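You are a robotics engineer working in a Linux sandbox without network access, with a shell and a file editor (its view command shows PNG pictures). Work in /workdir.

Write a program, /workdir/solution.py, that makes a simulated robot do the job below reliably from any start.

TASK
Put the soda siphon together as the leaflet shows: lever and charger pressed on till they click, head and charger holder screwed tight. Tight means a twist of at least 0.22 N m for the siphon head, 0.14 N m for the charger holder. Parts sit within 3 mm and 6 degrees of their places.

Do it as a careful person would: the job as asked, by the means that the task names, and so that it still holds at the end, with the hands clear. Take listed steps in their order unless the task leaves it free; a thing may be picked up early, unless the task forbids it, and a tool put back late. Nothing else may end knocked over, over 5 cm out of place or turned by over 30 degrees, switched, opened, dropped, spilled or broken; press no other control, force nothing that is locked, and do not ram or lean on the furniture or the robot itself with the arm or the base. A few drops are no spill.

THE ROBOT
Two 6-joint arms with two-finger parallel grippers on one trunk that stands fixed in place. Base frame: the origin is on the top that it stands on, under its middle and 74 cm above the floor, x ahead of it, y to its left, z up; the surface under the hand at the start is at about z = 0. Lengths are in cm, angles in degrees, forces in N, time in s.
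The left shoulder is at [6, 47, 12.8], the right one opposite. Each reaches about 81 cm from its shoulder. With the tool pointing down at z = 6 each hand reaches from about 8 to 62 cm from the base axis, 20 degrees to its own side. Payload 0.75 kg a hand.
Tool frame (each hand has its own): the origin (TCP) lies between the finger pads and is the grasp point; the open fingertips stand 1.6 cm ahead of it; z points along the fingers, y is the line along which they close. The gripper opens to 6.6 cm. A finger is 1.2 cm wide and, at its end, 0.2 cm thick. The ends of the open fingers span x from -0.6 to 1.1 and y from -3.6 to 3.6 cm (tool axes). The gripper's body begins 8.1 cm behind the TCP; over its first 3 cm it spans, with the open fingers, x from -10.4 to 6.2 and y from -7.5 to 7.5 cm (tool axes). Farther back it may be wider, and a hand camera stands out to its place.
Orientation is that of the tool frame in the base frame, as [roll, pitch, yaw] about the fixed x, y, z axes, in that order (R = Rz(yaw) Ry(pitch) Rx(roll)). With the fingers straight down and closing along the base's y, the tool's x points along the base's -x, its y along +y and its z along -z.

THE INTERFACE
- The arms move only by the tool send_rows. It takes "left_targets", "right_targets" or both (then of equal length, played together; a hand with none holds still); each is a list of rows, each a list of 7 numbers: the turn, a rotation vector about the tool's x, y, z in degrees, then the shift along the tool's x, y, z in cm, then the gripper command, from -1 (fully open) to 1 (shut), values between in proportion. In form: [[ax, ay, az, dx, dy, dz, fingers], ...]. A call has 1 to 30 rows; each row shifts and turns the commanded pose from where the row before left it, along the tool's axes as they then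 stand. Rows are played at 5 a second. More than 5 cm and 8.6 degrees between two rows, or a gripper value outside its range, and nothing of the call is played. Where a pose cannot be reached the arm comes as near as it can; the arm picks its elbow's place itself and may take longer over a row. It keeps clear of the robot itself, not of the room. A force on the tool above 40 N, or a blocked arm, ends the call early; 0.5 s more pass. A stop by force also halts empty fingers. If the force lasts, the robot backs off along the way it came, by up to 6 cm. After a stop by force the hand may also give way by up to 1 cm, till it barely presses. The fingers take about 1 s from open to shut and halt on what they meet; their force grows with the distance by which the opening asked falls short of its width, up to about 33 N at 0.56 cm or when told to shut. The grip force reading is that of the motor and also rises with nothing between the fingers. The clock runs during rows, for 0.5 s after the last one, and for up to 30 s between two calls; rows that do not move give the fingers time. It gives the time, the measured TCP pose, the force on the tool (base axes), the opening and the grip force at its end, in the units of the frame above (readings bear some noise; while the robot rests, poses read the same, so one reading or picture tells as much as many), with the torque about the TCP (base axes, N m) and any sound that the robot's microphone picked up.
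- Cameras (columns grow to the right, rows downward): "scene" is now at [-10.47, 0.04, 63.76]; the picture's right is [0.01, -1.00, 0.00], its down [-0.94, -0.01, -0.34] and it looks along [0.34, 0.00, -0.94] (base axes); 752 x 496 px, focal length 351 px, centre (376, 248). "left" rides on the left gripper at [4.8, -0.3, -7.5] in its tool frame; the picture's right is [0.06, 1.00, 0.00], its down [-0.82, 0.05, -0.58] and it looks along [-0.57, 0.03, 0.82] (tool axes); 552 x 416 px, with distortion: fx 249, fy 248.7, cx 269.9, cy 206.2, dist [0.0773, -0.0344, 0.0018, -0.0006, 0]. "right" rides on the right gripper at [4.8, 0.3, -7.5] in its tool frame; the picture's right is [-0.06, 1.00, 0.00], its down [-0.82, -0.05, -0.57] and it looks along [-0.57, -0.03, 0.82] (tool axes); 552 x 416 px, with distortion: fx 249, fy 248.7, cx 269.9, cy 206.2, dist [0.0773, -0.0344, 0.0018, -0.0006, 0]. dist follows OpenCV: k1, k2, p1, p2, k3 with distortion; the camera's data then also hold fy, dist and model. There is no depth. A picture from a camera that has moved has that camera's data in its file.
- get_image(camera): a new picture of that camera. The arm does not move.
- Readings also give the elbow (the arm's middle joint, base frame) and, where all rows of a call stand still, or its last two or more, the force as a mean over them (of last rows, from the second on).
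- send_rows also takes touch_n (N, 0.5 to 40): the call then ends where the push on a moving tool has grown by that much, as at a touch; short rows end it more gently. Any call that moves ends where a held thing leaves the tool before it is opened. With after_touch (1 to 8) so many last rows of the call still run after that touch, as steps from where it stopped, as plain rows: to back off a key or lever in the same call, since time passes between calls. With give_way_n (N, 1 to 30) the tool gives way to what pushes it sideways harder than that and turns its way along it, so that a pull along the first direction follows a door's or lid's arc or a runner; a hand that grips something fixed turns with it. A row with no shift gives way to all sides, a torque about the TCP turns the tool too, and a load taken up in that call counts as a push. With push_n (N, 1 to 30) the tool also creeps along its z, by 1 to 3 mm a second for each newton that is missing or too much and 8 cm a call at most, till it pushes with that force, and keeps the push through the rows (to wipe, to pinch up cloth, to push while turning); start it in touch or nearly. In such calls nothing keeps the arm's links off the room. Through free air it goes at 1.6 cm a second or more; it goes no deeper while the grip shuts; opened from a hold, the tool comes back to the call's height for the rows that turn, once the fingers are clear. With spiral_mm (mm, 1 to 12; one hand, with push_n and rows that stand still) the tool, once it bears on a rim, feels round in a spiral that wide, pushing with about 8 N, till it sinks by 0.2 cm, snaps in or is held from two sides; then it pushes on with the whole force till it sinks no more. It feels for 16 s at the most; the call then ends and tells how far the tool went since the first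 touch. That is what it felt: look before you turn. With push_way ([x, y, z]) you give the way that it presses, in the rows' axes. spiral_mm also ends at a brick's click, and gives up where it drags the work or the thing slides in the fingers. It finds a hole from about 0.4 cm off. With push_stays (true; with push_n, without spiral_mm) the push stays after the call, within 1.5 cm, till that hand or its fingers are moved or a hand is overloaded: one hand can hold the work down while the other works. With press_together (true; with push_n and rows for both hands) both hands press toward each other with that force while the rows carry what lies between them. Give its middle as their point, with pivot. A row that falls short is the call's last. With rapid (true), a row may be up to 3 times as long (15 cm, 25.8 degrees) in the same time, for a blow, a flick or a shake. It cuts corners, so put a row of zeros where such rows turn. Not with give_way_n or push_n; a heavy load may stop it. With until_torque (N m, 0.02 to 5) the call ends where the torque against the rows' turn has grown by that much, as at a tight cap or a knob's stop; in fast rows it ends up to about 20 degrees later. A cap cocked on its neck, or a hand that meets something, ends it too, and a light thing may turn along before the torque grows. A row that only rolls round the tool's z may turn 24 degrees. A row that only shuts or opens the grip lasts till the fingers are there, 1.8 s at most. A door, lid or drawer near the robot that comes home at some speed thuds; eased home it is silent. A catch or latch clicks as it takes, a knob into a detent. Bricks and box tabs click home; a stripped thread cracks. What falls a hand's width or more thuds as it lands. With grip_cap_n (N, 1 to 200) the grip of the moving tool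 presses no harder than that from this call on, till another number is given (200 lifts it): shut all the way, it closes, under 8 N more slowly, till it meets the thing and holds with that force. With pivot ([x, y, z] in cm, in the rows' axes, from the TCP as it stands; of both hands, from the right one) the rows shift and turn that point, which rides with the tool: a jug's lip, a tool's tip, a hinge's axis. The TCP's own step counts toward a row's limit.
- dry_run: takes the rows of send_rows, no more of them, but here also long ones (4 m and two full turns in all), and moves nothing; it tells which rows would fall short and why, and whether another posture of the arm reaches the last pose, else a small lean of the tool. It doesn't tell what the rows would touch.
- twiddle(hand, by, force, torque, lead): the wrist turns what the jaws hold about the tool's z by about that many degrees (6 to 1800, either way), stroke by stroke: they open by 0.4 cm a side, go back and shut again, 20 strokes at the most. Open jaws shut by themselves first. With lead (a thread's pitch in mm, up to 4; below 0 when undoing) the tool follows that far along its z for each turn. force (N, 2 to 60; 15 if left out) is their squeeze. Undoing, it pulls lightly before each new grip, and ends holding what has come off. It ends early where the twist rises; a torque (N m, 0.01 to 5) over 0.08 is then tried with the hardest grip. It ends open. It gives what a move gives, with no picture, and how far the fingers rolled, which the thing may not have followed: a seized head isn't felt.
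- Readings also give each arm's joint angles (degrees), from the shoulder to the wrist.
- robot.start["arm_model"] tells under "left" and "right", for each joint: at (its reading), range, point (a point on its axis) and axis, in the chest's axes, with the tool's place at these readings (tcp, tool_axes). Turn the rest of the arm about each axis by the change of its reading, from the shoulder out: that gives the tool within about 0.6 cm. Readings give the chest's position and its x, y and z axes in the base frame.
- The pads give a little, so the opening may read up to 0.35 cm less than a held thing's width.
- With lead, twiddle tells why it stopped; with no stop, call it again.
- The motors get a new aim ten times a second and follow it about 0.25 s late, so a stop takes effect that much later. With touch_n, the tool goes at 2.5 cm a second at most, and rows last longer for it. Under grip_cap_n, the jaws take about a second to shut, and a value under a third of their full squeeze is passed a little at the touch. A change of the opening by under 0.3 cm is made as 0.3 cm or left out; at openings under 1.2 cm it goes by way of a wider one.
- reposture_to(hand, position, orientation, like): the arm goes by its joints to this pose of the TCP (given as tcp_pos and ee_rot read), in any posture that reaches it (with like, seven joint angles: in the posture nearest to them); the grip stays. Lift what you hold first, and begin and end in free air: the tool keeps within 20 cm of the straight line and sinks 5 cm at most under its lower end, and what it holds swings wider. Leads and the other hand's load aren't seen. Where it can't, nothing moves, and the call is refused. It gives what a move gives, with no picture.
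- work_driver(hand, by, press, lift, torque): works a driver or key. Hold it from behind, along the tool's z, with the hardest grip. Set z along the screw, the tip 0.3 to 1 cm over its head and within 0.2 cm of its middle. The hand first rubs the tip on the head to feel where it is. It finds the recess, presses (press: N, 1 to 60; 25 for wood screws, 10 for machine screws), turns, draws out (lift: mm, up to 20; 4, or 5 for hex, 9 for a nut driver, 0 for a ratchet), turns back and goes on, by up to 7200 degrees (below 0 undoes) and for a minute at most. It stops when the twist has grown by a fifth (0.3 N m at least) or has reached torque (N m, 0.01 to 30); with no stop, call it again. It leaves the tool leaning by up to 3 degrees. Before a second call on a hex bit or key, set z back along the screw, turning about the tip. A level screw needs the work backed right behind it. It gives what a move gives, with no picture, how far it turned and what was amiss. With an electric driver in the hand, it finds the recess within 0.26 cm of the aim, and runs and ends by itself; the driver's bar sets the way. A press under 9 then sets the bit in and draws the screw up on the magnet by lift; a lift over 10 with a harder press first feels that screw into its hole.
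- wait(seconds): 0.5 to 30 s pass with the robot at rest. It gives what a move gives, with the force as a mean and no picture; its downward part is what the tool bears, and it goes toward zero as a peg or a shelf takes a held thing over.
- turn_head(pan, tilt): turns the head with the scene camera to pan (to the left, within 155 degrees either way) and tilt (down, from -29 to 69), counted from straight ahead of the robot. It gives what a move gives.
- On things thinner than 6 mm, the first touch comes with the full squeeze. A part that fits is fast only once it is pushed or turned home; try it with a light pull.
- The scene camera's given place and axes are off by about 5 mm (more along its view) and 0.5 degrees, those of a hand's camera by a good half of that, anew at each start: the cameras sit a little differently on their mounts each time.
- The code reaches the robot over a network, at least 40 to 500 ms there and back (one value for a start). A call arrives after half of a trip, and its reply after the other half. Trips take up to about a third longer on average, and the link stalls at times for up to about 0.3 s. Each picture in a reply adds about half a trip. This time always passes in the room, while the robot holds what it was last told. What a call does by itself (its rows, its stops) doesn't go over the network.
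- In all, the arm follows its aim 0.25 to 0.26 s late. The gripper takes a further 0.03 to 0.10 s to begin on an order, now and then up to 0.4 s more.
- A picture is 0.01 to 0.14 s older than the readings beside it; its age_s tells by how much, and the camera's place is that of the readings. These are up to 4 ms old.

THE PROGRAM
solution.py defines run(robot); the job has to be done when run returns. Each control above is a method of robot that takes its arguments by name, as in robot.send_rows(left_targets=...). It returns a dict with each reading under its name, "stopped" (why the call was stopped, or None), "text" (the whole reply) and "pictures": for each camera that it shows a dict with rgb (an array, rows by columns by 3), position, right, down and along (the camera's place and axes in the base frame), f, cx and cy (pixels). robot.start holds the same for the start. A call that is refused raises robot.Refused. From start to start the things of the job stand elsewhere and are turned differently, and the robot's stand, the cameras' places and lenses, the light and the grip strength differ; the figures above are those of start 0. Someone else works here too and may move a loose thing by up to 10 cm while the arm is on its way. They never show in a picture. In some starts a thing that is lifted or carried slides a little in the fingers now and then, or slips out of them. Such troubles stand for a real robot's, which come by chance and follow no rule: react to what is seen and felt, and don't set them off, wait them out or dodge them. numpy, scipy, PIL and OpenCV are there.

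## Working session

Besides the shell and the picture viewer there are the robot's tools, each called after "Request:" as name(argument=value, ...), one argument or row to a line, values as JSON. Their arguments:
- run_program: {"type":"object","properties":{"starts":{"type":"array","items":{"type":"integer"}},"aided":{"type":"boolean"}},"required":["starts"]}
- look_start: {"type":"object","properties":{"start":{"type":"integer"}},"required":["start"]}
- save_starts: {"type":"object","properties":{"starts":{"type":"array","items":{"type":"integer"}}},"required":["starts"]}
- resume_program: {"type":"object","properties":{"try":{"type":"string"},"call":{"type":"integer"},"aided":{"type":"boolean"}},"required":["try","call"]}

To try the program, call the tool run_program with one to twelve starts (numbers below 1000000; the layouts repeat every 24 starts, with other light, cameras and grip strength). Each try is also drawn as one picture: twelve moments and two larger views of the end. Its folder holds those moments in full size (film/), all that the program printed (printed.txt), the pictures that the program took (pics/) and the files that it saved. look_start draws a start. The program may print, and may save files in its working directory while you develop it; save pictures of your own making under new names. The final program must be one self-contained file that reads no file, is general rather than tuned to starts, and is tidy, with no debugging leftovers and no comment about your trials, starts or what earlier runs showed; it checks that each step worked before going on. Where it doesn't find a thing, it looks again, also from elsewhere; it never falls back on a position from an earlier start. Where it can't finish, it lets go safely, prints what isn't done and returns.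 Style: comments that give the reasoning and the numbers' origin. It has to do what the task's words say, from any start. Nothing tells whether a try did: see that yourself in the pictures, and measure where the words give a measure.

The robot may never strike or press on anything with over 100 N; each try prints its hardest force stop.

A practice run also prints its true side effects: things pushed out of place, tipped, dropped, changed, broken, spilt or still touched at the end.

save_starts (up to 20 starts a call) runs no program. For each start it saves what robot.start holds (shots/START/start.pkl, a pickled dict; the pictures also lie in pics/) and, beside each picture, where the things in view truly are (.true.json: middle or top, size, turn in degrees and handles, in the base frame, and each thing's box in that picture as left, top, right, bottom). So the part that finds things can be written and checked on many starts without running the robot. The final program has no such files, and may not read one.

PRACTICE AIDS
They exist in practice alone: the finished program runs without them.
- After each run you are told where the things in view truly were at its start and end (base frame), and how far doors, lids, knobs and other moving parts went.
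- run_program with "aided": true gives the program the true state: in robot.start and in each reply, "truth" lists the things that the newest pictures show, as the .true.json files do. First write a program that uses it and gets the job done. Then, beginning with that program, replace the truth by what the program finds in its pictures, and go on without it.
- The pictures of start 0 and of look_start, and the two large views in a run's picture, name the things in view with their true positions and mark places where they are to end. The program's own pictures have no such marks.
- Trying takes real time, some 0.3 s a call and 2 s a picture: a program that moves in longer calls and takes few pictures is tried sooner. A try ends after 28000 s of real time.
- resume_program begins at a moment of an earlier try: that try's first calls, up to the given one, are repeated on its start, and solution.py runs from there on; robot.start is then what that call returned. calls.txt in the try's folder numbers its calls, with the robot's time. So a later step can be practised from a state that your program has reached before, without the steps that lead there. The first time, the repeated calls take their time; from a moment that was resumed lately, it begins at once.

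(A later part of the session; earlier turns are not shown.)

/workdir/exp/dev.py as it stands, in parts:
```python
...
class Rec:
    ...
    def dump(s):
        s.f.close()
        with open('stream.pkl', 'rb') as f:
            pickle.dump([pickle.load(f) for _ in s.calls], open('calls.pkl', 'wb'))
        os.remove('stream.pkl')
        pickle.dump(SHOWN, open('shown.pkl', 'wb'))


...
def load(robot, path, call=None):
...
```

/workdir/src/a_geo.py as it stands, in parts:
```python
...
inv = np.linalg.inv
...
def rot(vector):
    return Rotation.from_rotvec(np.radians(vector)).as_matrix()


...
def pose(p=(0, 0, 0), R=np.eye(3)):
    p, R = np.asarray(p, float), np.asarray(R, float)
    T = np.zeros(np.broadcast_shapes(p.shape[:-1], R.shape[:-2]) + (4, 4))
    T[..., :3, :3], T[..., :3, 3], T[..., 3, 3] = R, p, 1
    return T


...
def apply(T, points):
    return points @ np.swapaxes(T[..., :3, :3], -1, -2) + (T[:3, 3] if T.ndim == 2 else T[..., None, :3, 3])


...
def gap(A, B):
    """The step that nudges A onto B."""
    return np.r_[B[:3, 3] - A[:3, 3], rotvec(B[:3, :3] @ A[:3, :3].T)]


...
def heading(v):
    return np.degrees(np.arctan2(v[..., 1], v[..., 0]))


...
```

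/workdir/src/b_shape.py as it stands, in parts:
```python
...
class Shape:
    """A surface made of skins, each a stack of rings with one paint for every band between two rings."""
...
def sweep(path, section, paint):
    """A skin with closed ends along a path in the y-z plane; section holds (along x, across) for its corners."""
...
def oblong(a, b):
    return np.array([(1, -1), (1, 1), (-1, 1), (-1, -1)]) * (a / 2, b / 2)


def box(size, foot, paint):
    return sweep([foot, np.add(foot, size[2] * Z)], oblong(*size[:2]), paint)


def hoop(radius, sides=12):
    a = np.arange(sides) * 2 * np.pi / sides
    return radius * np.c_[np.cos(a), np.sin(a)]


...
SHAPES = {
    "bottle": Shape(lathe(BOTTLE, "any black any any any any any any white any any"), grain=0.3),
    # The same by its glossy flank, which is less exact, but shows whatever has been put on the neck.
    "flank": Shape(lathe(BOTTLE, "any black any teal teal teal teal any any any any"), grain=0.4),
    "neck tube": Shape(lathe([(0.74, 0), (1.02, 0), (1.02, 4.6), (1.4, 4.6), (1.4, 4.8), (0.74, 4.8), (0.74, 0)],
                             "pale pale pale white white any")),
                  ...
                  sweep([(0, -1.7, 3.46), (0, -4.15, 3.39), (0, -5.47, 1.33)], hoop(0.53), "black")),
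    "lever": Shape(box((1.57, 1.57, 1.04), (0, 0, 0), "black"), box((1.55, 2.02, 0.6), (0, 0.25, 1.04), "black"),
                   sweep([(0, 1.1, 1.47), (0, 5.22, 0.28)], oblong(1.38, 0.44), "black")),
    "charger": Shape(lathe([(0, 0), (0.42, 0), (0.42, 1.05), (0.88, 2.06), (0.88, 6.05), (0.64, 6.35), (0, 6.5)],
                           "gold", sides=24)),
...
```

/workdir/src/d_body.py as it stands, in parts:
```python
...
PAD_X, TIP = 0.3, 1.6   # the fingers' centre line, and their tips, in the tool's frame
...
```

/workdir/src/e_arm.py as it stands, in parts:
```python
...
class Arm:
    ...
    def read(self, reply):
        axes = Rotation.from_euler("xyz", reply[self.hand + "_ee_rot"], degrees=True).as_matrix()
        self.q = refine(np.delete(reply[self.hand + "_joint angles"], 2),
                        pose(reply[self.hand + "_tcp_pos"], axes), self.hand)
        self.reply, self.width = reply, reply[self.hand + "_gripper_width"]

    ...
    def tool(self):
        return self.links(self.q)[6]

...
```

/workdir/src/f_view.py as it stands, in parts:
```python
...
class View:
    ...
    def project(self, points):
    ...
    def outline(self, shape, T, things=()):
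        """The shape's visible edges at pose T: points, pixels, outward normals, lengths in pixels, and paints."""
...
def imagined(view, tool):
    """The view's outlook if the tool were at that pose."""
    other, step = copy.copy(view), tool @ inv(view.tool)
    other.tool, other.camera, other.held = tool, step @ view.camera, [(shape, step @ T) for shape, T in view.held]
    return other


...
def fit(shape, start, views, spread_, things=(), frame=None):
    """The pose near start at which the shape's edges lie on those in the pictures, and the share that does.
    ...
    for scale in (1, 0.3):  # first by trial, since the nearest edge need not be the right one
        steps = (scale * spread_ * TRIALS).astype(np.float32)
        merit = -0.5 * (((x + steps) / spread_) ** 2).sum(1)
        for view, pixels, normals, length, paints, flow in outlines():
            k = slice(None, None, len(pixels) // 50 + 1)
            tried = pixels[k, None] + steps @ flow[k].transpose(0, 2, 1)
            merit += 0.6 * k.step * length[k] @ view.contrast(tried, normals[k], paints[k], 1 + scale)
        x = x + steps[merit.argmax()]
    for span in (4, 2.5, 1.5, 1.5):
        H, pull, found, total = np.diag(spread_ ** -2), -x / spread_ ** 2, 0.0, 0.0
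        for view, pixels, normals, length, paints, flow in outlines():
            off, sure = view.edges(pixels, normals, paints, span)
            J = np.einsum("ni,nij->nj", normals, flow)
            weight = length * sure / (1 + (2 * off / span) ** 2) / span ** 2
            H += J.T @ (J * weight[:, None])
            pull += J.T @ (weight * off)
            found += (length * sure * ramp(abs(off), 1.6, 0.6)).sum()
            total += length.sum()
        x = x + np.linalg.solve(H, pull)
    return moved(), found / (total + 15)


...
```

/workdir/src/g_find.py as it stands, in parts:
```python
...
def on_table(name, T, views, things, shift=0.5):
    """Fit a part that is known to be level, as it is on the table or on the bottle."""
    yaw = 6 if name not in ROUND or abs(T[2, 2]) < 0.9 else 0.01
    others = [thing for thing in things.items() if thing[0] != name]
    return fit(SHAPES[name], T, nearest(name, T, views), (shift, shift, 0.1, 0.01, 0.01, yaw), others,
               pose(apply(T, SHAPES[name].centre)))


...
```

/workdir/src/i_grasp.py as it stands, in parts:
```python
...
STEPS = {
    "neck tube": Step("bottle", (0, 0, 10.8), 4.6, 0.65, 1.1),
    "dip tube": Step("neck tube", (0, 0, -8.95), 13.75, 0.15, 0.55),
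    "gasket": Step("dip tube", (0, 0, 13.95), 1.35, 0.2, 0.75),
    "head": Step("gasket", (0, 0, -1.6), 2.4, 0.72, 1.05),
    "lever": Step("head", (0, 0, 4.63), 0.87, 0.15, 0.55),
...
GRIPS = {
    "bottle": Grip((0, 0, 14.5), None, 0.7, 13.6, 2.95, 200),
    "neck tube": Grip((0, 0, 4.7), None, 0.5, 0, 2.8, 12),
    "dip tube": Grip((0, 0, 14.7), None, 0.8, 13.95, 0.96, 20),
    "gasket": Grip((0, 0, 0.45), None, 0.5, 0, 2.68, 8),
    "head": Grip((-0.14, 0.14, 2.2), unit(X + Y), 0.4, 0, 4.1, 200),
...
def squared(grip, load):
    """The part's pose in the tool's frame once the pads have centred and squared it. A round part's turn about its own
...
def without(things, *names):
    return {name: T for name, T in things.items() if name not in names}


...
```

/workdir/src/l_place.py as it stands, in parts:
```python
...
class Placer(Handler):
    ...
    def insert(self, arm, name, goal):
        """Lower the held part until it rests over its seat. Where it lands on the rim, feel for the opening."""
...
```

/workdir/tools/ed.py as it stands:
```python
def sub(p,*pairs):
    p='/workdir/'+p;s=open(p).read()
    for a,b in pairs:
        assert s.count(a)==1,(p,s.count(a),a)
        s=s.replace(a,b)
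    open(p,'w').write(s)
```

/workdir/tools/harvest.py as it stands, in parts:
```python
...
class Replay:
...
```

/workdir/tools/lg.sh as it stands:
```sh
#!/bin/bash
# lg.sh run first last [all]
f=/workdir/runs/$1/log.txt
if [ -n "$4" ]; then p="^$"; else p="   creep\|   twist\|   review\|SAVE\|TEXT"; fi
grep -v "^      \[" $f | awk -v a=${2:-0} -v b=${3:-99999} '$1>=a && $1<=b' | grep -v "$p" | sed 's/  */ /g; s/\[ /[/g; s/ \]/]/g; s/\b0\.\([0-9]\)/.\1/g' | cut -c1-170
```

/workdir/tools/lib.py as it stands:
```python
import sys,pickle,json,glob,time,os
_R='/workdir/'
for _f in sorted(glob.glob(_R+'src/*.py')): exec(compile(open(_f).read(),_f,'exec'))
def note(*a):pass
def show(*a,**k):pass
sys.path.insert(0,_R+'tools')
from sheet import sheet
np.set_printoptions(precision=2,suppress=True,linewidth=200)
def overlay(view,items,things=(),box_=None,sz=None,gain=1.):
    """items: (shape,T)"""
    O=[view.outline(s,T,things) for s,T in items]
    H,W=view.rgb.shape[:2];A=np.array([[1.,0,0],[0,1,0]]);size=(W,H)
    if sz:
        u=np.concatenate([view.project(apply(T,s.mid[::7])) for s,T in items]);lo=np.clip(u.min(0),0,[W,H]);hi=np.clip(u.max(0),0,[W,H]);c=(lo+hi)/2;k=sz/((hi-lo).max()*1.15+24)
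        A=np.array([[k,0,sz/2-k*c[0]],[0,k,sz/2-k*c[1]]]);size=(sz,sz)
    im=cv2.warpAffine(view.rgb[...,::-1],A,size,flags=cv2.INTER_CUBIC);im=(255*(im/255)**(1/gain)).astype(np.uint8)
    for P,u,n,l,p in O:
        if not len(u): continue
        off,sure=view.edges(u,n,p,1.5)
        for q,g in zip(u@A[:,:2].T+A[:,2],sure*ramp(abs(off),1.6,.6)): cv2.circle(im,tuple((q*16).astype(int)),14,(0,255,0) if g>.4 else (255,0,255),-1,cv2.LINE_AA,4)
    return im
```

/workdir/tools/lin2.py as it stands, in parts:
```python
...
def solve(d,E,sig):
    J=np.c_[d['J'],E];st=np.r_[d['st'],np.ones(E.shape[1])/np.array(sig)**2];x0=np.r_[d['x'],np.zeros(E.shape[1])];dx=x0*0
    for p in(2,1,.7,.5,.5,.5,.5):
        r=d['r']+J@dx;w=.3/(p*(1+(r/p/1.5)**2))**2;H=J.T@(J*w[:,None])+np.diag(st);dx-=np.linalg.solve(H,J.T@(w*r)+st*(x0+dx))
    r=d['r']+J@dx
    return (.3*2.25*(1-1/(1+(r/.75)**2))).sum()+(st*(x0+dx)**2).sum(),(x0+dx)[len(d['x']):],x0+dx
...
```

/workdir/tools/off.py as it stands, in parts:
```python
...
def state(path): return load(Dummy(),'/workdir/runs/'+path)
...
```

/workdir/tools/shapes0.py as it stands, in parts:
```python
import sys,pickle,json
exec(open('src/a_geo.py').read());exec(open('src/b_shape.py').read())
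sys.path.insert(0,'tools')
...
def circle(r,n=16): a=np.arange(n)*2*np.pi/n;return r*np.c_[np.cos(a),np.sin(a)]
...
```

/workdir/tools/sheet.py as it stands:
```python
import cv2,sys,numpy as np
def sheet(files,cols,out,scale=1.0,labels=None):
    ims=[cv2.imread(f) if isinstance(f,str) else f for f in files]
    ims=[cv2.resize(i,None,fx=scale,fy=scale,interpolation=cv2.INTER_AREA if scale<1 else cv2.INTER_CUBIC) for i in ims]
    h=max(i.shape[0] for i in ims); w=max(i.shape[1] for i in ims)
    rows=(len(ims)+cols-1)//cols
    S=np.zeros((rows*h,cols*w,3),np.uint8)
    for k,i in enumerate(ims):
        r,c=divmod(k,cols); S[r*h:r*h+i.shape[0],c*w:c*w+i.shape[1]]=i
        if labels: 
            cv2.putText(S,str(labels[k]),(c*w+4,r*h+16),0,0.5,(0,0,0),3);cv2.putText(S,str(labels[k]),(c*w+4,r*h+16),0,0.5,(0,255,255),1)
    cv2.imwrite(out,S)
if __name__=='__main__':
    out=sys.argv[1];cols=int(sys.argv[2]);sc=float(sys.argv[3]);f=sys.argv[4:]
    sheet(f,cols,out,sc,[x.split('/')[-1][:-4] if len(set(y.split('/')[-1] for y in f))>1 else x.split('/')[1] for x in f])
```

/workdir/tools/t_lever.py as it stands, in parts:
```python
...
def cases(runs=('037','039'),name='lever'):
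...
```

```bash
cd /workdir; grep -v "creep\|in hand\|sighted" runs/040_start62/log.txt | sed 's/  */ /g' | cut -c1-420
```

```text
390 steadying True
390 take lever 2.36 right [ 69.78 -22.91 144.03 0.69 58.48 -88.42] [ 0. -0. -1.] (0, 0, 0.8)
400 grip lever 1.51 33.10
404 vantages [[2.5, 5.0, -2.5], [2.5, -2.5, 0.0]] [273.85 344.85]
416 landed (0, 0) [-0.04 0.01 0.79] [ 1.34 -0.24 -0.09] 5.24
417 TEXT ['the right tool went since the first touch: [0.0, 0.04, -0.69]', 'stopped in row 3 (right hand): it sank and bears again, or is held from two sides; the commanded pose is now the measured one'] ['the right tool went since the first touch']
417 spiral 5 4 [-0.07 -0.07 0.1 ] [ 2.18 -0.37 -0.2 ] 6.17 3.30 stopped in row 3 (right hand): it sank and bears again, or is held from two sides; the commanded pose is now the measured one None
423 landed (0.15, 0.15) [0.12 0.01 0.92] [ 1.3 -0.25 0.06] 7.98
424 TEXT ['the right tool went since the first touch: [-1.36, 0.35, -0.78]', 'stopped in row 3 (right hand): it sank and bears again, or is held from two sides; the commanded pose is now the measured one'] ['the right tool went since the first touch']
424 spiral 5 5 [ 1.38 -0.59 0.1 ] [ 1.48 -0.63 -0.08] 7.65 16.90 stopped in row 3 (right hand): it sank and bears again, or is held from two sides; the commanded pose is now the measured one None
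426 STALL [ 79.1 12.14 70.62 3.12 95.44 -108.2 ]
429 landed (-0.3, 0.1) [-0.38 0.13 0.9 ] [ 0.21 0.24 -0.15] 11.21
430 TEXT ['the right tool went since the first touch: [0.73, -0.36, 0.01]'] ['the right tool went since the first touch']
430 spiral 5 5 [-1.04 0.57 0.91] [1.05 0.32 0.22] 7.50 16.80 None None
437 landed (0.1, -0.3) [ 0.07 -0.41 0.95] [ 0.85 -0.31 0.12] 9.73
438 TEXT ['the right tool went since the first touch: [0.06, -0.53, -0.06]'] ['the right tool went since the first touch']
438 spiral 5 8 [0.1 0.09 0.9 ] [ 1.13 -0.46 0.02] 8.11 16.80 None None
446 landed (0.3, 0) [ 0.16 -0.08 0.95] [ 1.32 -0.01 0.45] 9.05
447 TEXT ['the right tool went since the first touch: [1.87, -1.13, -0.5]'] ['the right tool went since the first touch']
447 spiral 3 6 [-1.47 1.36 0.46] [0.98 0.27 0.88] 4.89 15.80 None None
456 STALL [ 79.17 11.68 77.02 3.52 90.46 -108.97]
457 landed (-0.1, 0.25) [-0.13 0.19 0.9 ] [ 1.52 -0.57 -0.04] 9.91
458 TEXT ['the right tool went since the first touch: [-0.09, 0.63, 0.09]'] ['the right tool went since the first touch']
458 spiral 8 6 [-0.13 -0.49 0.98] [ 2.93 -0.13 0.78] 11.40 16.80 None None
464 landed (0, 0) [-0.71 0.1 0.9 ] [ 0.97 -0.9 -1.35] 5.46
465 TEXT ['the right tool went since the first touch: [-0.43, 0.25, -0.03]'] ['the right tool went since the first touch']
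465 spiral 5 4 [-0.33 -0.27 0.89] [ 2.62 -1.61 -1.49] 7.19 16.70 None None
```

```bash
cd /workdir; export OMP_NUM_THREADS=1 OPENBLAS_NUM_THREADS=1; cat > tools/t_lever4.py <<'EOF'
import sys;sys.path.insert(0,'/workdir/tools')
from lib import *
D={o[0]:o for o in pickle.load(open('/workdir/view/lever.pkl','rb'))}
O={o[0]:o for o in pickle.load(open('/workdir/view/lever3.pkl','rb'))}
ims=[];labs=[]
for d in ['039_start28','039_start48','039_start50','039_start63','039_start59','039_start60','039_start62','039_start61','039_start58']:
    _,hand,things,V,tg,tl,low=D[d];_,pts,load,l2=O[d];v=V[2];v.held=[]
    c=v.project(apply(v.tool,np.array([[.25,0,1.0]])))[0];k=4.4;sz=500
    A=np.array([[k,0,sz/2-k*c[0]],[0,k,200-k*c[1]]]);im=cv2.warpAffine(v.rgb[...,::-1],A,(sz,420),flags=cv2.INTER_CUBIC);im=(255*(im/255)**(1/2.)).astype(np.uint8)
    P,u,n,l,p=v.outline(SHAPES['lever'],v.tool@l2)
    for q in u@A[:,:2].T+A[:,2]: cv2.circle(im,tuple((q*16).astype(int)),24,(0,255,0),-1,cv2.LINE_AA,4)
    ims.append(im);labs.append(d[-2:])
sheet(ims,3,'/workdir/view/p.png',1,labs)
EOF
python3 tools/t_lever4.py
```

```text
(no output)
```

View /workdir/view/p.png

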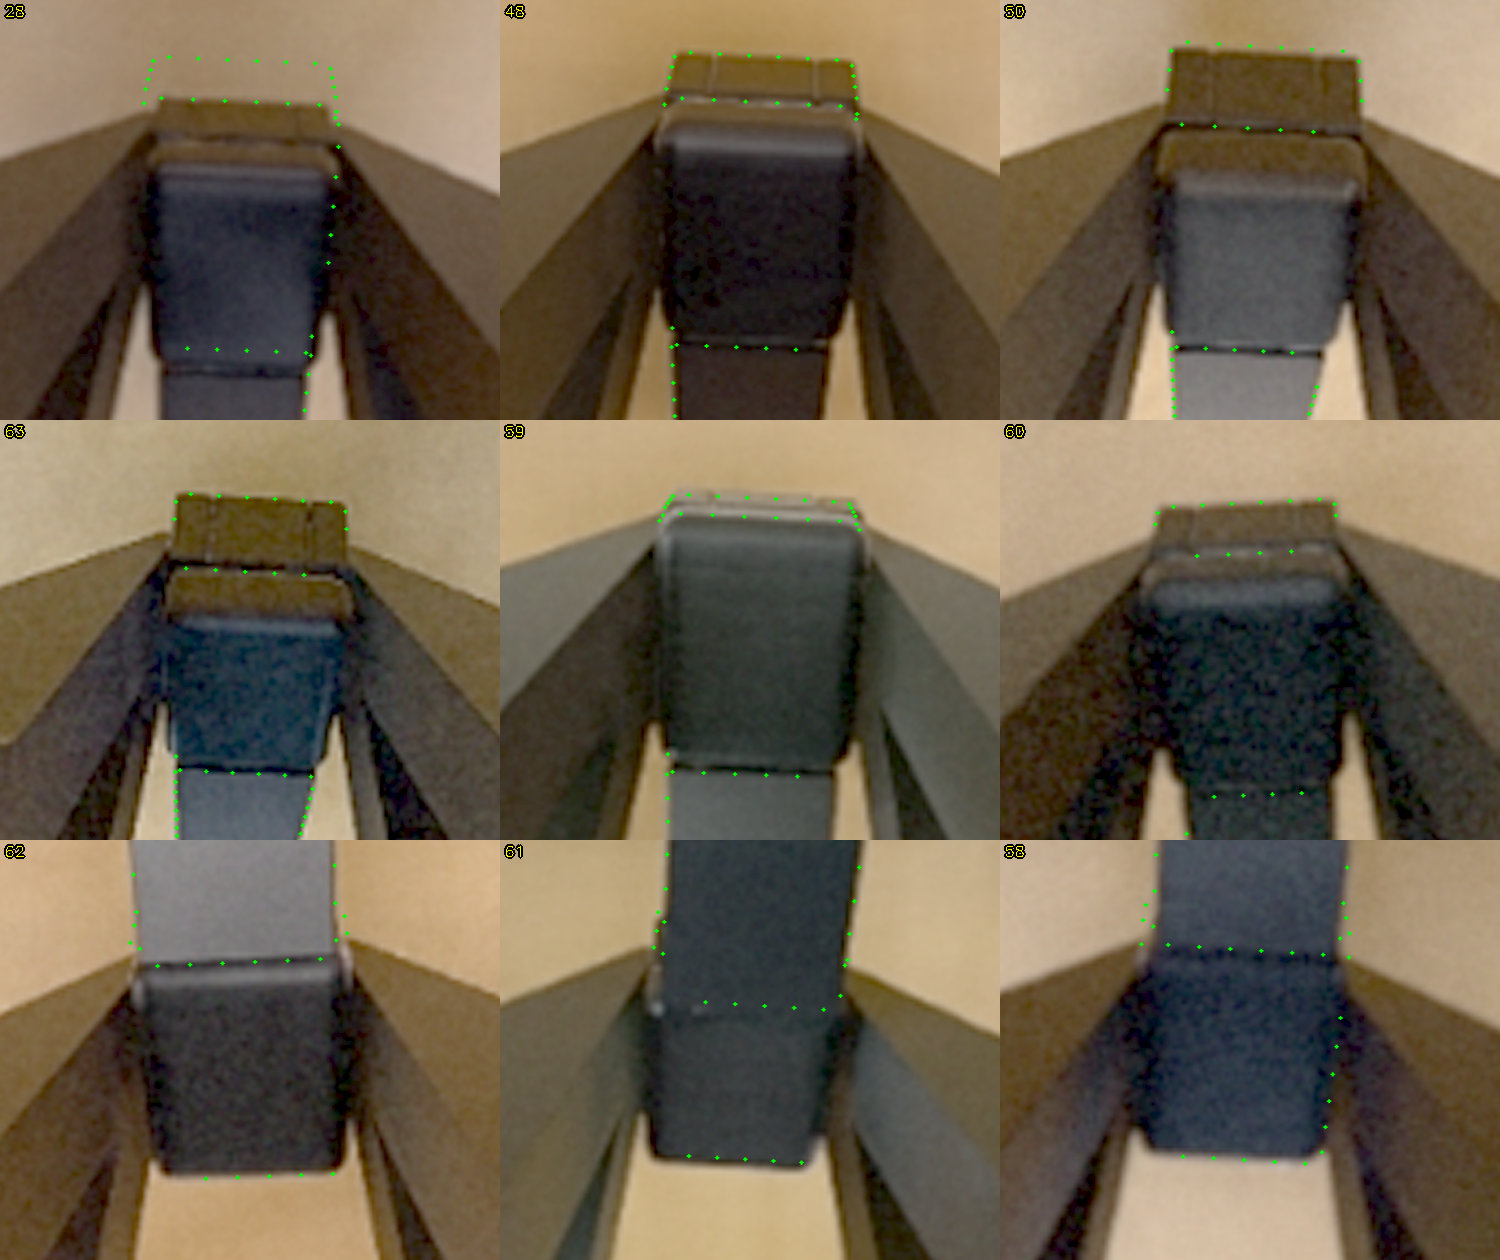

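```bash
cd /workdir; export OMP_NUM_THREADS=1 OPENBLAS_NUM_THREADS=1; cat > tools/t_lever5.py <<'EOF'
import sys;sys.path.insert(0,'/workdir/tools')
from lib import *
D={o[0]:o for o in pickle.load(open('/workdir/view/lever.pkl','rb'))}
O={o[0]:o for o in pickle.load(open('/workdir/view/lever3.pkl','rb'))}
ims=[];labs=[]
for d in ['039_start28','039_start48','039_start50','039_start63','039_start60','039_start62','039_start61','039_start58','037_start32']:
    _,hand,things,V,tg,tl,low=D[d];_,pts,load,l2=O[d]
    up=[v for v in V[2:] if v.tool[2,3]>18]
    for v in up: v.held=[(SHAPES['lever'],v.tool@l2)]
    H,sh=on_table('head',things['head'],up[:3],without(things,'lever'),.25)
    for v in up[1:3]:
        c=v.project(apply(H,np.array([[0,0,5.2]])))[0];k=7;sz=250
        A=np.array([[k,0,sz/2-k*c[0]],[0,k,sz/2-k*c[1]]]);im=cv2.warpAffine(v.rgb[...,::-1],A,(sz,sz),flags=cv2.INTER_CUBIC)
        P=np.array([(a,b,z) for a in(-.39,.39) for b in(-.39,.39) for z in (4.57,5.5)])
        for q,p in zip(v.project(apply(H,P))@A[:,:2].T+A[:,2],P): cv2.circle(im,tuple((q*16).astype(int)),30,(0,255,0) if p[2]>5 else (0,0,255),-1,cv2.LINE_AA,4)
        ims.append(im);labs.append(d[-2:]+' h%+d'%np.sign(load[0,1]))
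sheet(ims,6,'/workdir/view/p.png',1,labs)
EOF
python3 tools/t_lever5.py
```

```text
(no output)
```

View /workdir/view/p.png

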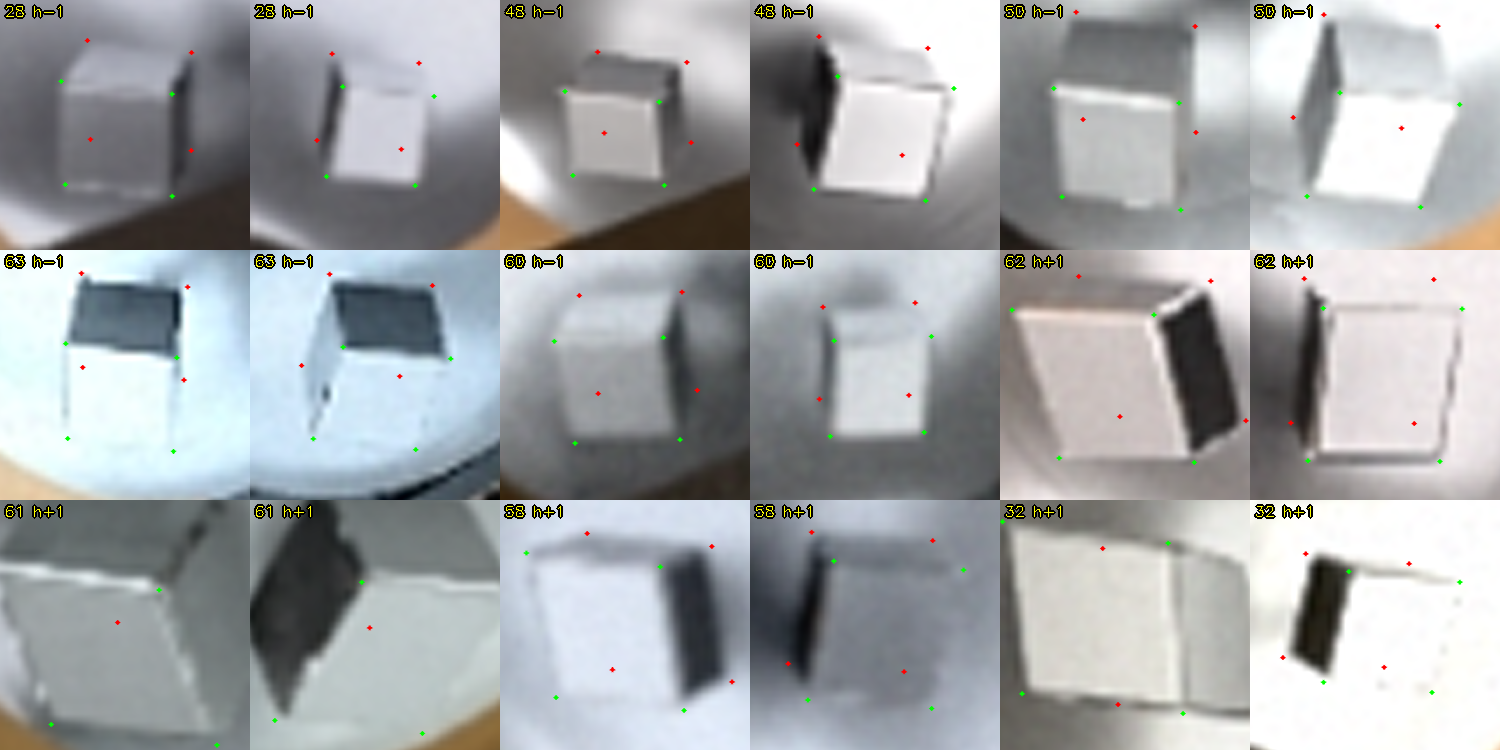

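```bash
cd /workdir; export OMP_NUM_THREADS=1 OPENBLAS_NUM_THREADS=1; python3 - <<'EOF'
import sys;sys.path.insert(0,'tools')
from ed import sub
sub('src/b_shape.py',('''def hoop(radius''','''def slabs(sections, paint):
    """A skin along y with closed ends; each section holds y, the width, and the heights of its bottom and top."""
    rings = np.array([[(-w / 2, y, low), (-w / 2, y, high), (w / 2, y, high), (w / 2, y, low)] for y, w, low, high in sections])
    ends = rings * 0 + rings.mean(1, keepdims=True)
    return np.r_[ends[:1], rings, ends[-1:]], paint


def hoop(radius'''),
('''    "lever": Shape(box((1.57, 1.57, 1.04), (0, 0, 0), "black"), box((1.55, 2.02, 0.6), (0, 0.25, 1.04), "black"),
                   sweep([(0, 1.1, 1.47), (0, 5.22, 0.28)], oblong(1.38, 0.44), "black")),
''','''    "lever": Shape(slabs([(-0.78, 1.56, 0, 1.52), (-0.68, 1.56, 0, 1.63), (0.78, 1.56, 0, 1.63), (0.79, 1.56, 1.04, 1.63),
                          (1.2, 1.56, 1.04, 1.63), (1.3, 1.38, 1.18, 1.63), (5.16, 1.38, 0.07, 0.52), (5.28, 1.38, 0.45, 0.49)],
                         "black")),
'''))
sub('src/f_view.py',('''    for span in (4, 2.5, 1.5, 1.5):
        H, pull, found, total = np.diag(spread_ ** -2), -x / spread_ ** 2, 0.0, 0.0
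''','''    # A seventh unknown is how far blur has moved all edges outward (some 0.4 px), which would pass for nearness.
    for span in (4, 2.5, 1.5, 1.5):
        H, pull, found, total = np.diag(np.r_[spread_, 0.4] ** -2), np.r_[-x / spread_ ** 2, 0], 0.0, 0.0
'''),('''            J = np.einsum("ni,nij->nj", normals, flow)
''','''            J = np.c_[np.einsum("ni,nij->nj", normals, flow), np.ones(len(off))]
'''),('''        x = x + np.linalg.solve(H, pull)
''','''        x = x + np.linalg.solve(H, pull)[:6]
'''))
EOF
cat > tools/t_lever6.py <<'EOF'
import sys;sys.path.insert(0,'/workdir/tools')
from t_lever import *
S=SHAPES['lever'];print('outward',((S.quads.mean(1)-S.centre)*S.normals).sum(1).round(1)[:8])
D={o[0]:o for o in pickle.load(open('/workdir/view/lever.pkl','rb'))}
if not os.path.exists('/workdir/view/lever6.pkl'):
    out={}
    for d,tag,hand,g,pre,ks,seg in cases():
        job=state(f'{d}/state_{tag}.pkl');R=Replay(d);arm=job.arms[hand=='right'];T=[]
        for l in D[d][6]: arm.read(R.C[int(l.split()[0])][2]);T.append(arm.tool)
        out[d]=np.array(T)
    pickle.dump(out,open('/workdir/view/lever6.pkl','wb'))
LT=pickle.load(open('/workdir/view/lever6.pkl','rb'));res=[];ims=[];labs=[]
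f=lambda a:' '.join('%5.2f'%x for x in a)
for d,(_,hand,things,V,tg,tl,low) in D.items():
    if d=='037_start29': continue
    for v in V: v.held=[]
    L0,s0=on_table('lever',things['lever'],V[:2],things);load=squared(GRIPS['lever'],inv(tg)@L0)
    up=[v for v in V[2:] if v.tool[2,3]>18]
    for v in up: v.held=[(SHAPES['lever'],v.tool@load)]
    H,sh=on_table('head',things['head'],up[:3],without(things,'lever'),.25)
    for v in V: v.held=[]
    fr=V[2].tool@pose((PAD_X,0,TIP-.8));vs=[imagined(v,V[2].tool) for v in V[2:6] if v is not V[-1] or len(V)<6]
    T,s=fit(SHAPES['lever'],V[2].tool@load,vs,np.array((0.15,0.08,0.08,.5,1,.7))/len(vs)**.5,frame=fr);l2=inv(V[2].tool)@T
    seat=H@pose(STEPS['lever'].seat);ax=rot(heading(tl[:3,1])*Z)@rot(-90*Z)
    pts=np.array([ax.T@gap(seat,t@l2)[:3] for t in LT[d]]);ray=ax.T@(apply(tl@l2,0*Z)-apply(tl@inv(V[2].tool)@V[2].camera,0*Z))
    rim=pts[pts[:,2]>.6,2];cor=(np.median(rim)-.87)*ray[0]/ray[2] if len(rim) else np.nan
    print(d[1:3],d[-2:],'s %.2f %.2f'%(s0,s),'moved',f(gap(inv(fr)@V[2].tool@load,inv(fr)@T)),'| last',f(pts[-1]),'rim %.2f cor %.2f'%(np.median(rim) if len(rim) else 0,cor),'h%+d'%np.sign(load[0,1]))
EOF
python3 tools/t_lever6.py
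```

```text
outward [3.  3.  3.  3.  0.8 2.7 0.8 0.8]
37 25 s 0.87 0.93 moved -0.04 -0.03 -0.02  0.05  0.11  0.12 | last  0.08 -0.02  0.05 rim 0.00 cor nan h-1
37 26 s 0.92 0.53 moved  0.03 -0.09  0.00  0.15 -0.11  0.49 | last -0.35  0.00  0.83 rim 0.83 cor 0.03 h-1
37 27 s 0.93 0.88 moved  0.06 -0.09  0.02  0.08  0.32 -0.37 | last  0.05 -0.02  0.02 rim 0.00 cor nan h-1
37 31 s 0.69 0.75 moved  0.20  0.01  0.01 -0.03  0.28 -0.23 | last -0.06 -0.02  0.02 rim 0.76 cor 0.10 h-1
37 32 s 0.94 0.88 moved -0.01 -0.08 -0.00  0.07  0.63 -0.38 | last  0.04 -0.14  0.10 rim 0.77 cor 0.02 h+1
37 33 s 0.90 0.58 moved  0.09 -0.09 -0.00  0.02  0.51 -0.04 | last -0.07 -0.02  0.08 rim 0.92 cor -0.04 h+1
39 28 s 0.85 0.84 moved -0.12 -0.07  0.02 -0.04  0.87 -0.15 | last  0.10 -0.10  0.14 rim 0.91 cor -0.02 h-1
39 30 s 0.89 0.86 moved  0.08  0.05  0.01  0.07  0.61 -0.24 | last -0.03  0.01  0.33 rim 0.00 cor nan h+1
39 48 s 0.97 0.89 moved  0.15  0.07  0.01 -0.07  0.16 -0.47 | last -0.01  0.12 -0.09 rim 0.70 cor 0.08 h-1
39 50 s 0.92 0.52 moved -0.06  0.07 -0.02 -0.04 -0.03 -0.16 | last  0.21  0.10  0.09 rim 0.81 cor 0.05 h-1
39 58 s 0.86 0.80 moved -0.06 -0.13  0.00 -0.09  0.72 -0.00 | last  0.16  0.00  0.22 rim 0.80 cor 0.03 h+1
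39 59 s 0.82 0.64 moved -0.14  0.07  0.05  0.01  1.22 -0.39 | last -0.01  0.07  0.45 rim 0.00 cor nan h-1
39 60 s 0.92 0.81 moved -0.04 -0.00 -0.00  0.01  0.14  0.32 | last  0.09  0.02  0.03 rim 0.00 cor nan h-1
39 61 s 0.91 0.71 moved  0.04 -0.09  0.05 -0.00  0.87  0.35 | last  0.13 -0.03  0.09 rim 0.00 cor nan h+1
39 62 s 0.75 0.67 moved -0.01 -0.01  0.01 -0.07  0.76  0.76 | last -0.06 -0.10  0.12 rim 0.92 cor -0.03 h+1
39 63 s 0.94 0.69 moved -0.13  0.05 -0.02 -0.02  0.05 -0.06 | last  0.24  0.04  0.05 rim 0.82 cor 0.04 h-1
```

```bash
cd /workdir; export OMP_NUM_THREADS=1 OPENBLAS_NUM_THREADS=1; for s in 50 63; do tools/lg.sh 039_start$s $([ $s = 50 ] && echo "461 466" || echo "388 399") all | grep -v TEXT | cut -c1-90; done;  tools/lg.sh 039_start50 485 491 all | grep -v TEXT | cut -c1-90; tools/lg.sh 039_start59 368 391 all | grep -v "TEXT\|in hand" | cut -c1-90
```

```text
463 creep [0. .02 -.8] .00 [-.08 -.07 -.24] 1.87
464 creep [.01 .14 -.79] .16 [.31 -.16 -.31] 8.92
464 lowered lever [0. 0. 0.] .94 [-.01 -.14 .94 -.31 .16 .31]
390 creep [-.05 0. -.81] .00 [.13 .1 .25] .17
391 creep [-.06 .02 -.76] .12 [.24 -.08 .13] 10.79
391 lowered lever [0. 0. 0.] .91 [.06 -.02 .91 -.24 .08 -.13]
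394 creep [-.03 0. -1.06] .03 [-.02 -.09 .08] .05
395 creep [.02 -.02 -.77] .00 [-.09 -.19 -.03] -.63
396 creep [.03 .05 -.55] .00 [.19 -.08 -.07] .71
397 creep [.06 .04 -.33] .00 [.28 -.05 .1] .42
398 creep [.04 .02 -.12] .00 [.31 -.03 .17] .02
399 creep [.02 .03 .02] .00 [.39 -.01 .14] 1.95
399 lowered lever [-.13 -.06 0.] .13 [-.15 -.09 .13 -.39 .01 -.14]
487 creep [.08 -0. -.77] .00 [-.11 -.04 .13] -.34
488 creep [.08 .01 -.51] .00 [-.06 .01 .16] .35
489 creep [.06 .03 -.37] .03 [.01 .03 .08] -.10
490 creep [.08 0. -.08] .00 [.02 -.02 .11] .25
491 creep [.03 -.01 -.04] .03 [-.02 0. .16] .03
491 lowered lever [.06 -.13 0.] .19 [.03 -.12 .19 .02 -0. -.16]
369 creep [.16 .08 -.84] .10 [.13 -.04 -.01] .06
370 creep [.14 .07 -.39] .00 [.21 -.04 .2] -.78
371 creep [.14 .04 -.17] .00 [.15 -.07 .25] 1.60
372 creep [.14 .04 -.16] .11 [.14 -.07 .25] 3.02
373 creep [.14 .04 -.15] .21 [.17 -.07 .26] 3.41
374 STALL [70.29 55.16 41.95 -6.69 76.57 -111.78]
374 creep [.14 .07 -.16] .32 [.24 -.03 .4] 9.71
375 grip lever 1.51 32.90
376 STALL [70.21 52.56 40.93 -6.68 78.16 -112.21]
379 vantages [[2.5, 2.5, .0], [2.5, -2.5, .0]] [367.13 358.48]
384 sighted head .84 [.12 -.08 -.07 -0. 0. .25]
387 creep [-.01 -.01 -.89] .00 [-.34 -.14 -.04] -1.09
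388 creep [-.04 -.05 -.62] .00 [-.35 -.17 .15] -.56
389 creep [-.03 -.04 -.41] .00 [-.26 -.19 .09] -.75
390 creep [-.02 -.06 -.3] .06 [-.02 -.23 .09] 1.08
391 creep [-.02 -.05 -.29] .23 [.44 -.25 .15] 5.15
391 lowered lever [0. 0. 0.] .44 [.02 .05 .44 -.44 .25 -.15]
```

```bash
cd /workdir; export OMP_NUM_THREADS=1 OPENBLAS_NUM_THREADS=1; cat > /tmp/pk.py <<'EOF'
import numpy as np
norm=np.linalg.norm
PECKS = np.array([(0, 0), (1.4, 0), (-1.4, 0), (2.8, 0), (-2.8, 0)] + [(a * x, b * 1.2) for x in (0.7, 2.1) for a in (1, -1) for b in (1, -1)]+[(0,0)]*7)*.105
spots = np.mgrid[-5:5.1:0.25, -3:3.1:0.25].reshape(2, -1).T
def mk(u,sx,sy,r,k):
    def f(m):
        odds=np.exp(-((spots/(sx,sy))**2).sum(1))
        for x in m: odds*=1-k*np.exp(-(norm(spots-x/u,axis=1)/r)**4)
        return spots[odds.argmax()]*u
    return f
def sim(f,sd=(.1,.06),cap=.065):
    rng=np.random.default_rng(0);n=[]
    for t in range(500):
        c=rng.standard_t(8,2)*sd;m=[]
        for k in range(20):
            p=f(m)+rng.normal(size=2)*.045
            if abs(p-c).max()<cap: break
            m.append(p+rng.normal(size=2)*.03)
        else: k=25
        n.append(k+1)
    n=np.array(n);return 'mean %.1f  <=8 %.2f <=13 %.2f <=16 %.2f <=20 %.2f'%(n.mean(),*[(n<=k).mean() for k in(8,13,16,20)])
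print('old',sim(lambda m:PECKS[len(m)]))
for a in [(.08,2.4,1.6,1.3,.85),(.08,2,1.3,1.2,.85),(.08,2,1.3,1,.85),(.08,1.8,1.2,1.2,.8),(.08,2,1.3,1.2,.95)]: print(a,sim(mk(*a)),'|',sim(mk(*a),(.07,.05),.08))
EOF
python3 /tmp/pk.py
```

```text
old mean 9.2  <=8 0.60 <=13 0.67 <=16 0.80 <=20 0.86
(0.08, 2.4, 1.6, 1.3, 0.85) mean 6.7  <=8 0.75 <=13 0.86 <=16 0.89 <=20 0.91 | mean 3.0  <=8 0.94 <=13 0.97 <=16 0.98 <=20 0.99
(0.08, 2, 1.3, 1.2, 0.85) mean 6.2  <=8 0.76 <=13 0.87 <=16 0.90 <=20 0.93 | mean 2.9  <=8 0.95 <=13 0.98 <=16 0.99 <=20 0.99
(0.08, 2, 1.3, 1, 0.85) mean 6.2  <=8 0.76 <=13 0.86 <=16 0.90 <=20 0.92 | mean 2.9  <=8 0.95 <=13 0.97 <=16 0.99 <=20 0.99
(0.08, 1.8, 1.2, 1.2, 0.8) mean 6.1  <=8 0.76 <=13 0.87 <=16 0.90 <=20 0.94 | mean 2.9  <=8 0.94 <=13 0.98 <=16 0.98 <=20 0.99
(0.08, 2, 1.3, 1.2, 0.95) mean 6.3  <=8 0.75 <=13 0.87 <=16 0.89 <=20 0.93 | mean 3.0  <=8 0.93 <=13 0.97 <=16 0.98 <=20 0.99
```

```bash
cd /workdir; cat tools/twists.py | head -20; python3 tools/twists.py 039 | cut -c1-260
```

```text
import sys,glob,re
for d in sorted(sum([glob.glob(f'/workdir/runs/{r}_start*') for r in sys.argv[1:]],[])):
    out={};name=None
    for l in open(d+'/log.txt'):
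        w=l.replace('[',' ').replace(']',' ').split()
        if len(w)>3 and w[1]=='STEP': name=w[3] if w[2]=='screw' else None
        if name and len(w)>3 and w[1]=='grip': out.setdefault(name,[]).append('|');f=w[4]
        if name and len(w)>3 and w[1]=='twist' and (float(w[3])>.19 or out[name][-1] not in '|'): out[name].append('%d'%round(100*float(w[3])))
    for n,o in out.items(): print(d[-11:],n[:4],f,re.sub(r'(\| )+',lambda m:f'({len(m[0])//2}) ',' '.join(o))[:150])
039_start28 head 25.40 (7) 21 10 27 34 43 47 53 62
039_start28 hold 25.40 (4) 21 11 38 38 39 37 38 35 40 34 15 25 37 28 30 26 29 35 33 24 30 33 26 36 49
039_start30 head 32.80 (6) 21 0 20 45 45 53 53 55 64
039_start30 hold 32.80 (4) 21 11 33 28 25 29 23 41 46 50
039_start48 head 32.30 (7) 21 13 27 38 44 44 58
039_start48 hold 32.30 (4) 21 8 25 26 25 22 27 27 29 31 26 31 42 39 38 39 35 32 28 25 23 20 17 20 29 33 41 38 47 48 53
039_start50 head 33.10 (6) 21 12 7 8 7 6 (1) 21 11 4 36 50 52 61
039_start50 hold 33.10 (4) 21 7 24 32 31 31 32 32 33 32 48 49
039_start58 head 32.70 (6) 21 24 (1) 26 49 59
039_start58 hold 32.70 (4) 21 13 29 41 39 45 48 51
039_start59 head 32.70 (7) 21 9 34 41 42 42 50 56 56 58
039_start60 head 32.40 (7) 21 19 32 32 41 47 51 53 56 68
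039_start60 hold 32.40 (4) 21 14 51
039_start61 head 27.30 (7) 21 10 23 26 28 33 35 44 47 55 59
039_start61 hold 27.30 (4) 23 25 33 33 27 28 27 36 29 35 39 36 38 35 36 27 16 25 23 25 22 23 27 31 30 27 34 11 18 25 15 15 18 11 17 21 26 24 26 25 28 38 46 23 25 2 9 23 23 0
039_start62 head 33.20 (7) 21 8 35 34 45 49 59
039_start62 hold 33.20 (4) 21 14 35 46 56
039_start63 head 32.60 (7) 21 3 34 41 44 47 55 68
039_start63 hold 32.60 (4) 21 13 25 26 25 28 37 40 44 49
```

```bash
cd /workdir; for s in 28 48 61; do echo; echo "== $s"; awk '/STEP screw holder/{f=1} f' runs/039_start$s/log.txt | awk '/grip holder/{n++} n==4' | grep "twist" | head -36 | tr -d '[]' | awk 'NR==1{x=$6;y=$7;z=$8;q=$3} {printf "%.0f:%d/%d(%.0f,%.0f,%.0f)w%d ", $3-q, $4*100,$5*100, ($6-x)*100,($7-y)*100,($8-z)*100,$9*100}'; done; echo; awk '/STEP screw holder/{f=1} f' runs/039_start61/log.txt | grep -v "creep\|TEXT\|review" | head -24 | sed 's/  */ /g' | cut -c1-120; grep -n "get_image" runs/039_start61/calls.txt | awk -F'[: ]' '$2>470 && $2<620{printf $2" "}'
```

```text
== 28
0:14/-19(0,0,0)w252 -20:21/17(8,0,-2)w254 -20:11/2(8,1,-2)w252 -20:38/-16(9,0,-2)w252 -22:38/-21(9,-2,-2)w252 -23:39/-23(10,-2,-2)w254 -25:37/-28(10,-2,-2)w254 -26:38/-32(10,-3,-2)w254 -28:35/-27(11,-2,-2)w256 -30:40/-28(12,-3,-2)w256 -31:34/-28(13,-2,-2)w257 -34:15/-25(14,0,-3)w254 -35:25/-23(17,3,-2)w254 -36:37/-34(17,2,-1)w254 -37:28/-28(19,3,0)w252 -39:30/-32(20,4,0)w252 -41:26/-28(21,5,0)w250 -42:28/-27(22,7,2)w250 -44:35/-28(24,8,2)w248 -45:33/-36(23,8,2)w248 -47:24/-28(25,9,3)w248 -48:30/-34(25,8,4)w248 -49:33/-31(26,9,3)w248 -51:26/-32(29,9,4)w246 -52:36/-31(30,10,4)w245 -53:49/-35(30,10,4)w245 
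== 48
0:21/-11(0,0,0)w254 0:8/-16(0,0,0)w254 -1:25/-28(1,0,0)w254 -3:26/-32(1,0,0)w254 -4:25/-27(2,0,0)w254 -6:22/-32(2,0,0)w254 -7:27/-31(4,0,0)w259 -8:27/-30(4,0,0)w259 -10:28/-28(6,0,0)w259 -11:31/-28(6,0,0)w259 -13:26/-25(8,3,0)w259 -14:31/-24(8,2,0)w259 -15:42/-37(10,2,0)w259 -17:39/-33(13,2,0)w259 -18:38/-35(14,2,0)w259 -20:39/-35(15,3,1)w259 -22:35/-26(16,2,1)w259 -23:32/-32(15,3,1)w259 -25:28/-24(15,2,1)w259 -26:25/-25(14,3,1)w254 -28:23/-26(13,3,0)w254 -30:20/-18(14,3,0)w254 -32:17/-16(14,3,0)w254 -32:20/-13(14,3,0)w252 -34:28/-20(14,3,0)w252 -35:33/-25(14,3,0)w252 -37:41/-26(15,3,0)w252 -38:38/-28(16,4,-1)w252 -40:47/-37(19,3,-2)w252 -41:48/-38(20,4,-1)w252 -42:53/-39(22,4,-1)w252 
== 61
0:23/-13(0,0,0)w252 -1:25/-15(0,0,-1)w252 -3:33/-12(1,1,-2)w252 -4:33/-14(1,0,-2)w252 -6:27/-15(1,0,-1)w252 -7:28/-15(2,0,-2)w252 -9:27/-19(2,0,-1)w252 -10:36/-14(2,1,-2)w252 -11:28/-17(3,-1,-3)w252 -13:35/-17(3,-1,-3)w252 -14:39/-21(4,-1,-3)w252 -16:36/-23(3,0,-5)w252 -18:38/-22(3,0,-5)w252 -19:35/-23(3,1,-6)w254 -21:36/-4(1,4,-6)w254 -23:27/-24(0,4,-6)w252 -24:16/-19(1,5,-6)w252 -25:25/-23(0,7,-6)w252 -27:23/-19(0,8,-6)w250 -29:25/-20(0,10,-5)w249 -30:22/-23(0,11,-5)w249 -31:23/-23(1,12,-5)w246 -33:27/-24(1,13,-5)w246 -34:31/-24(1,14,-5)w246 -36:30/-23(1,15,-5)w246 -37:27/-23(3,12,-5)w246 -38:34/-32(4,12,-5)w246 -41:11/-23(4,15,-5)w242 -42:18/-27(4,15,-6)w242 -43:25/-30(4,16,-6)w242 -45:15/-24(7,17,-5)w240 -46:15/-22(9,18,-6)w238 -48:18/-25(14,18,-6)w233 -50:11/-20(15,20,-7)w231 -51:17/-26(16,25,-8)w229 -53:21/-27(18,25,-8)w227 
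524 STEP screw holder 1167.70
524 steady 2.20 right [ 68.89 25.59 138.27 -33.93 -78.08 15.79]
527 flank 53 [-2.6 2.6]
529 flank 54 [-2.6 2.7]
534 held 6.05 26.90
534 reach down holder left 1.33 320.00 [ 78.05 13.97 60.78 3.18 102.9 155.92]
536 sighted head 0.86 [-0.06 0.28 0.01 0. 0. -0.97]
544 short -0.09 [14.08 6.09 24.16] [11.17 4.33 14.14]
545 grip holder 2.55 27.00
547 twist 47.25 0.10 -0.14 [13.94 6.21 24.01] 2.55
548 twist -60.88 0.05 0.00 [14.21 6.23 23.97] 2.53
549 twist -164.77 0.03 -0.02 [14.05 6.08 23.91] 2.53
552 reach down holder left 1.28 320.00 [ 78.02 13.42 61.58 3.18 102.65 154.92]
556 sighted head 0.85 [-0. -0.02 -0. 0. 0. -1.25]
561 short -0.01 [14.13 6.1 24.23] [11.17 4.31 14.14]
562 grip holder 2.53 27.40
564 twist 45.71 0.09 -0.03 [14.03 6.17 24.14] 2.53
565 twist -62.50 0.11 0.00 [14.12 6.2 24.07] 2.53
566 twist -166.47 0.04 -0.04 [14.1 6.12 24.05] 2.53
569 reach down holder left 2.40 335.00 [ 77.99 13.62 61.28 3.17 102.74 168.64]
573 sighted head 0.84 [-0.01 0.04 0. 0. 0. 0.13]
580 short 0.06 [14.13 6.09 24.31] [11.15 4.35 14.14]
581 grip holder 2.53 26.90
583 twist 60.53 0.08 0.00 [13.97 6.18 24.23] 2.53
482 488 490 498 501 503 505 514 522 524 527 529 536 556 573 593 
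```

```bash
cd /workdir; grep -h "SETBACK" runs/0[23]*/log.txt | sed 's/^ *[0-9]* SETBACK //' | cut -c1-150 | sort | uniq -c | sort -rn | head -40; grep -l "thud" runs/0[23]*/log.txt | tr '\n' ' '; ls runs/039_start30; grep -h "stopped" runs/*/log.txt | sed 's/.*stopped in row [0-9]* ([a-z ]*): //' | cut -c1-60 | sort | uniq -c | sort -rn | head
```

```text
      8 the charger does not go in
      7 the fingers met something on their way round the neck tube
      7 no grasp brings the lever to the bottle
      6 the head is nowhere to be seen
      4 the lever is nowhere to be seen
      4 the lever does not go in
      3 the holder is nowhere to be seen
      3 the fingers are not round the bottle
      3 the bottle is nowhere to be seen
      2 the right arm cannot reach along that line
      2 the lever is not seen on its seat
      2 the head is not seen on its seat
      2 the fingers missed the gasket
      2 the fingers met something on their way to the head
      2 the fingers met something on their way round the holder
      2 the dip tube does not go in
      2 the bottle is not where it was
      1 the right arm was stopped: stopped in row 4 (right hand): the held thing left the tool; the commanded pose is now the measured one
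      1 the neck tube sticks on its way down
      1 the left arm was stopped: stopped in row 8 (left hand): the force on the tool passed its limit at 40 N (the readings are from after the stop); the com
      1 the left arm was stopped: stopped in row 7 (left hand): the held thing left the tool; the commanded pose is now the measured one
      1 the left arm was stopped: stopped in row 5 (left hand): the held thing left the tool; the commanded pose is now the measured one
      1 the left arm cannot reach along that line
      1 the holder is not where it was
      1 the holder is not seen on its seat
      1 the head is not where it was
      1 the gasket is not where it was
      1 the dip tube is not seen on its seat
      1 the charger is not where it was
      1 the charger cannot be put there the way it is held
runs/039_start50/log.txt runs/039_start59/log.txt calls.pkl
calls.txt
film
film.png
log.txt
pics
printed.txt
shown.pkl
solution.py
state_10_0.pkl
state_11_0.pkl
state_1_0.pkl
state_2_0.pkl
state_3_0.pkl
state_4_0.pkl
state_5_0.pkl
state_6_0.pkl
state_7_0.pkl
state_8_0.pkl
state_9_0.pkl
state_9_1.pkl
     38 the torque grew by the amount asked; the commanded pose is n
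      6 the held thing left the tool; the commanded pose is now the 
      4 it sank and bears again, or is held from two sides; the comm
      3 the force on the tool passed its limit at 41 N (the readings
      2 the force on the tool passed its limit at 40 N (the readings
      2     raise Setback(f"the {self.hand} arm was stopped: {reply[
```

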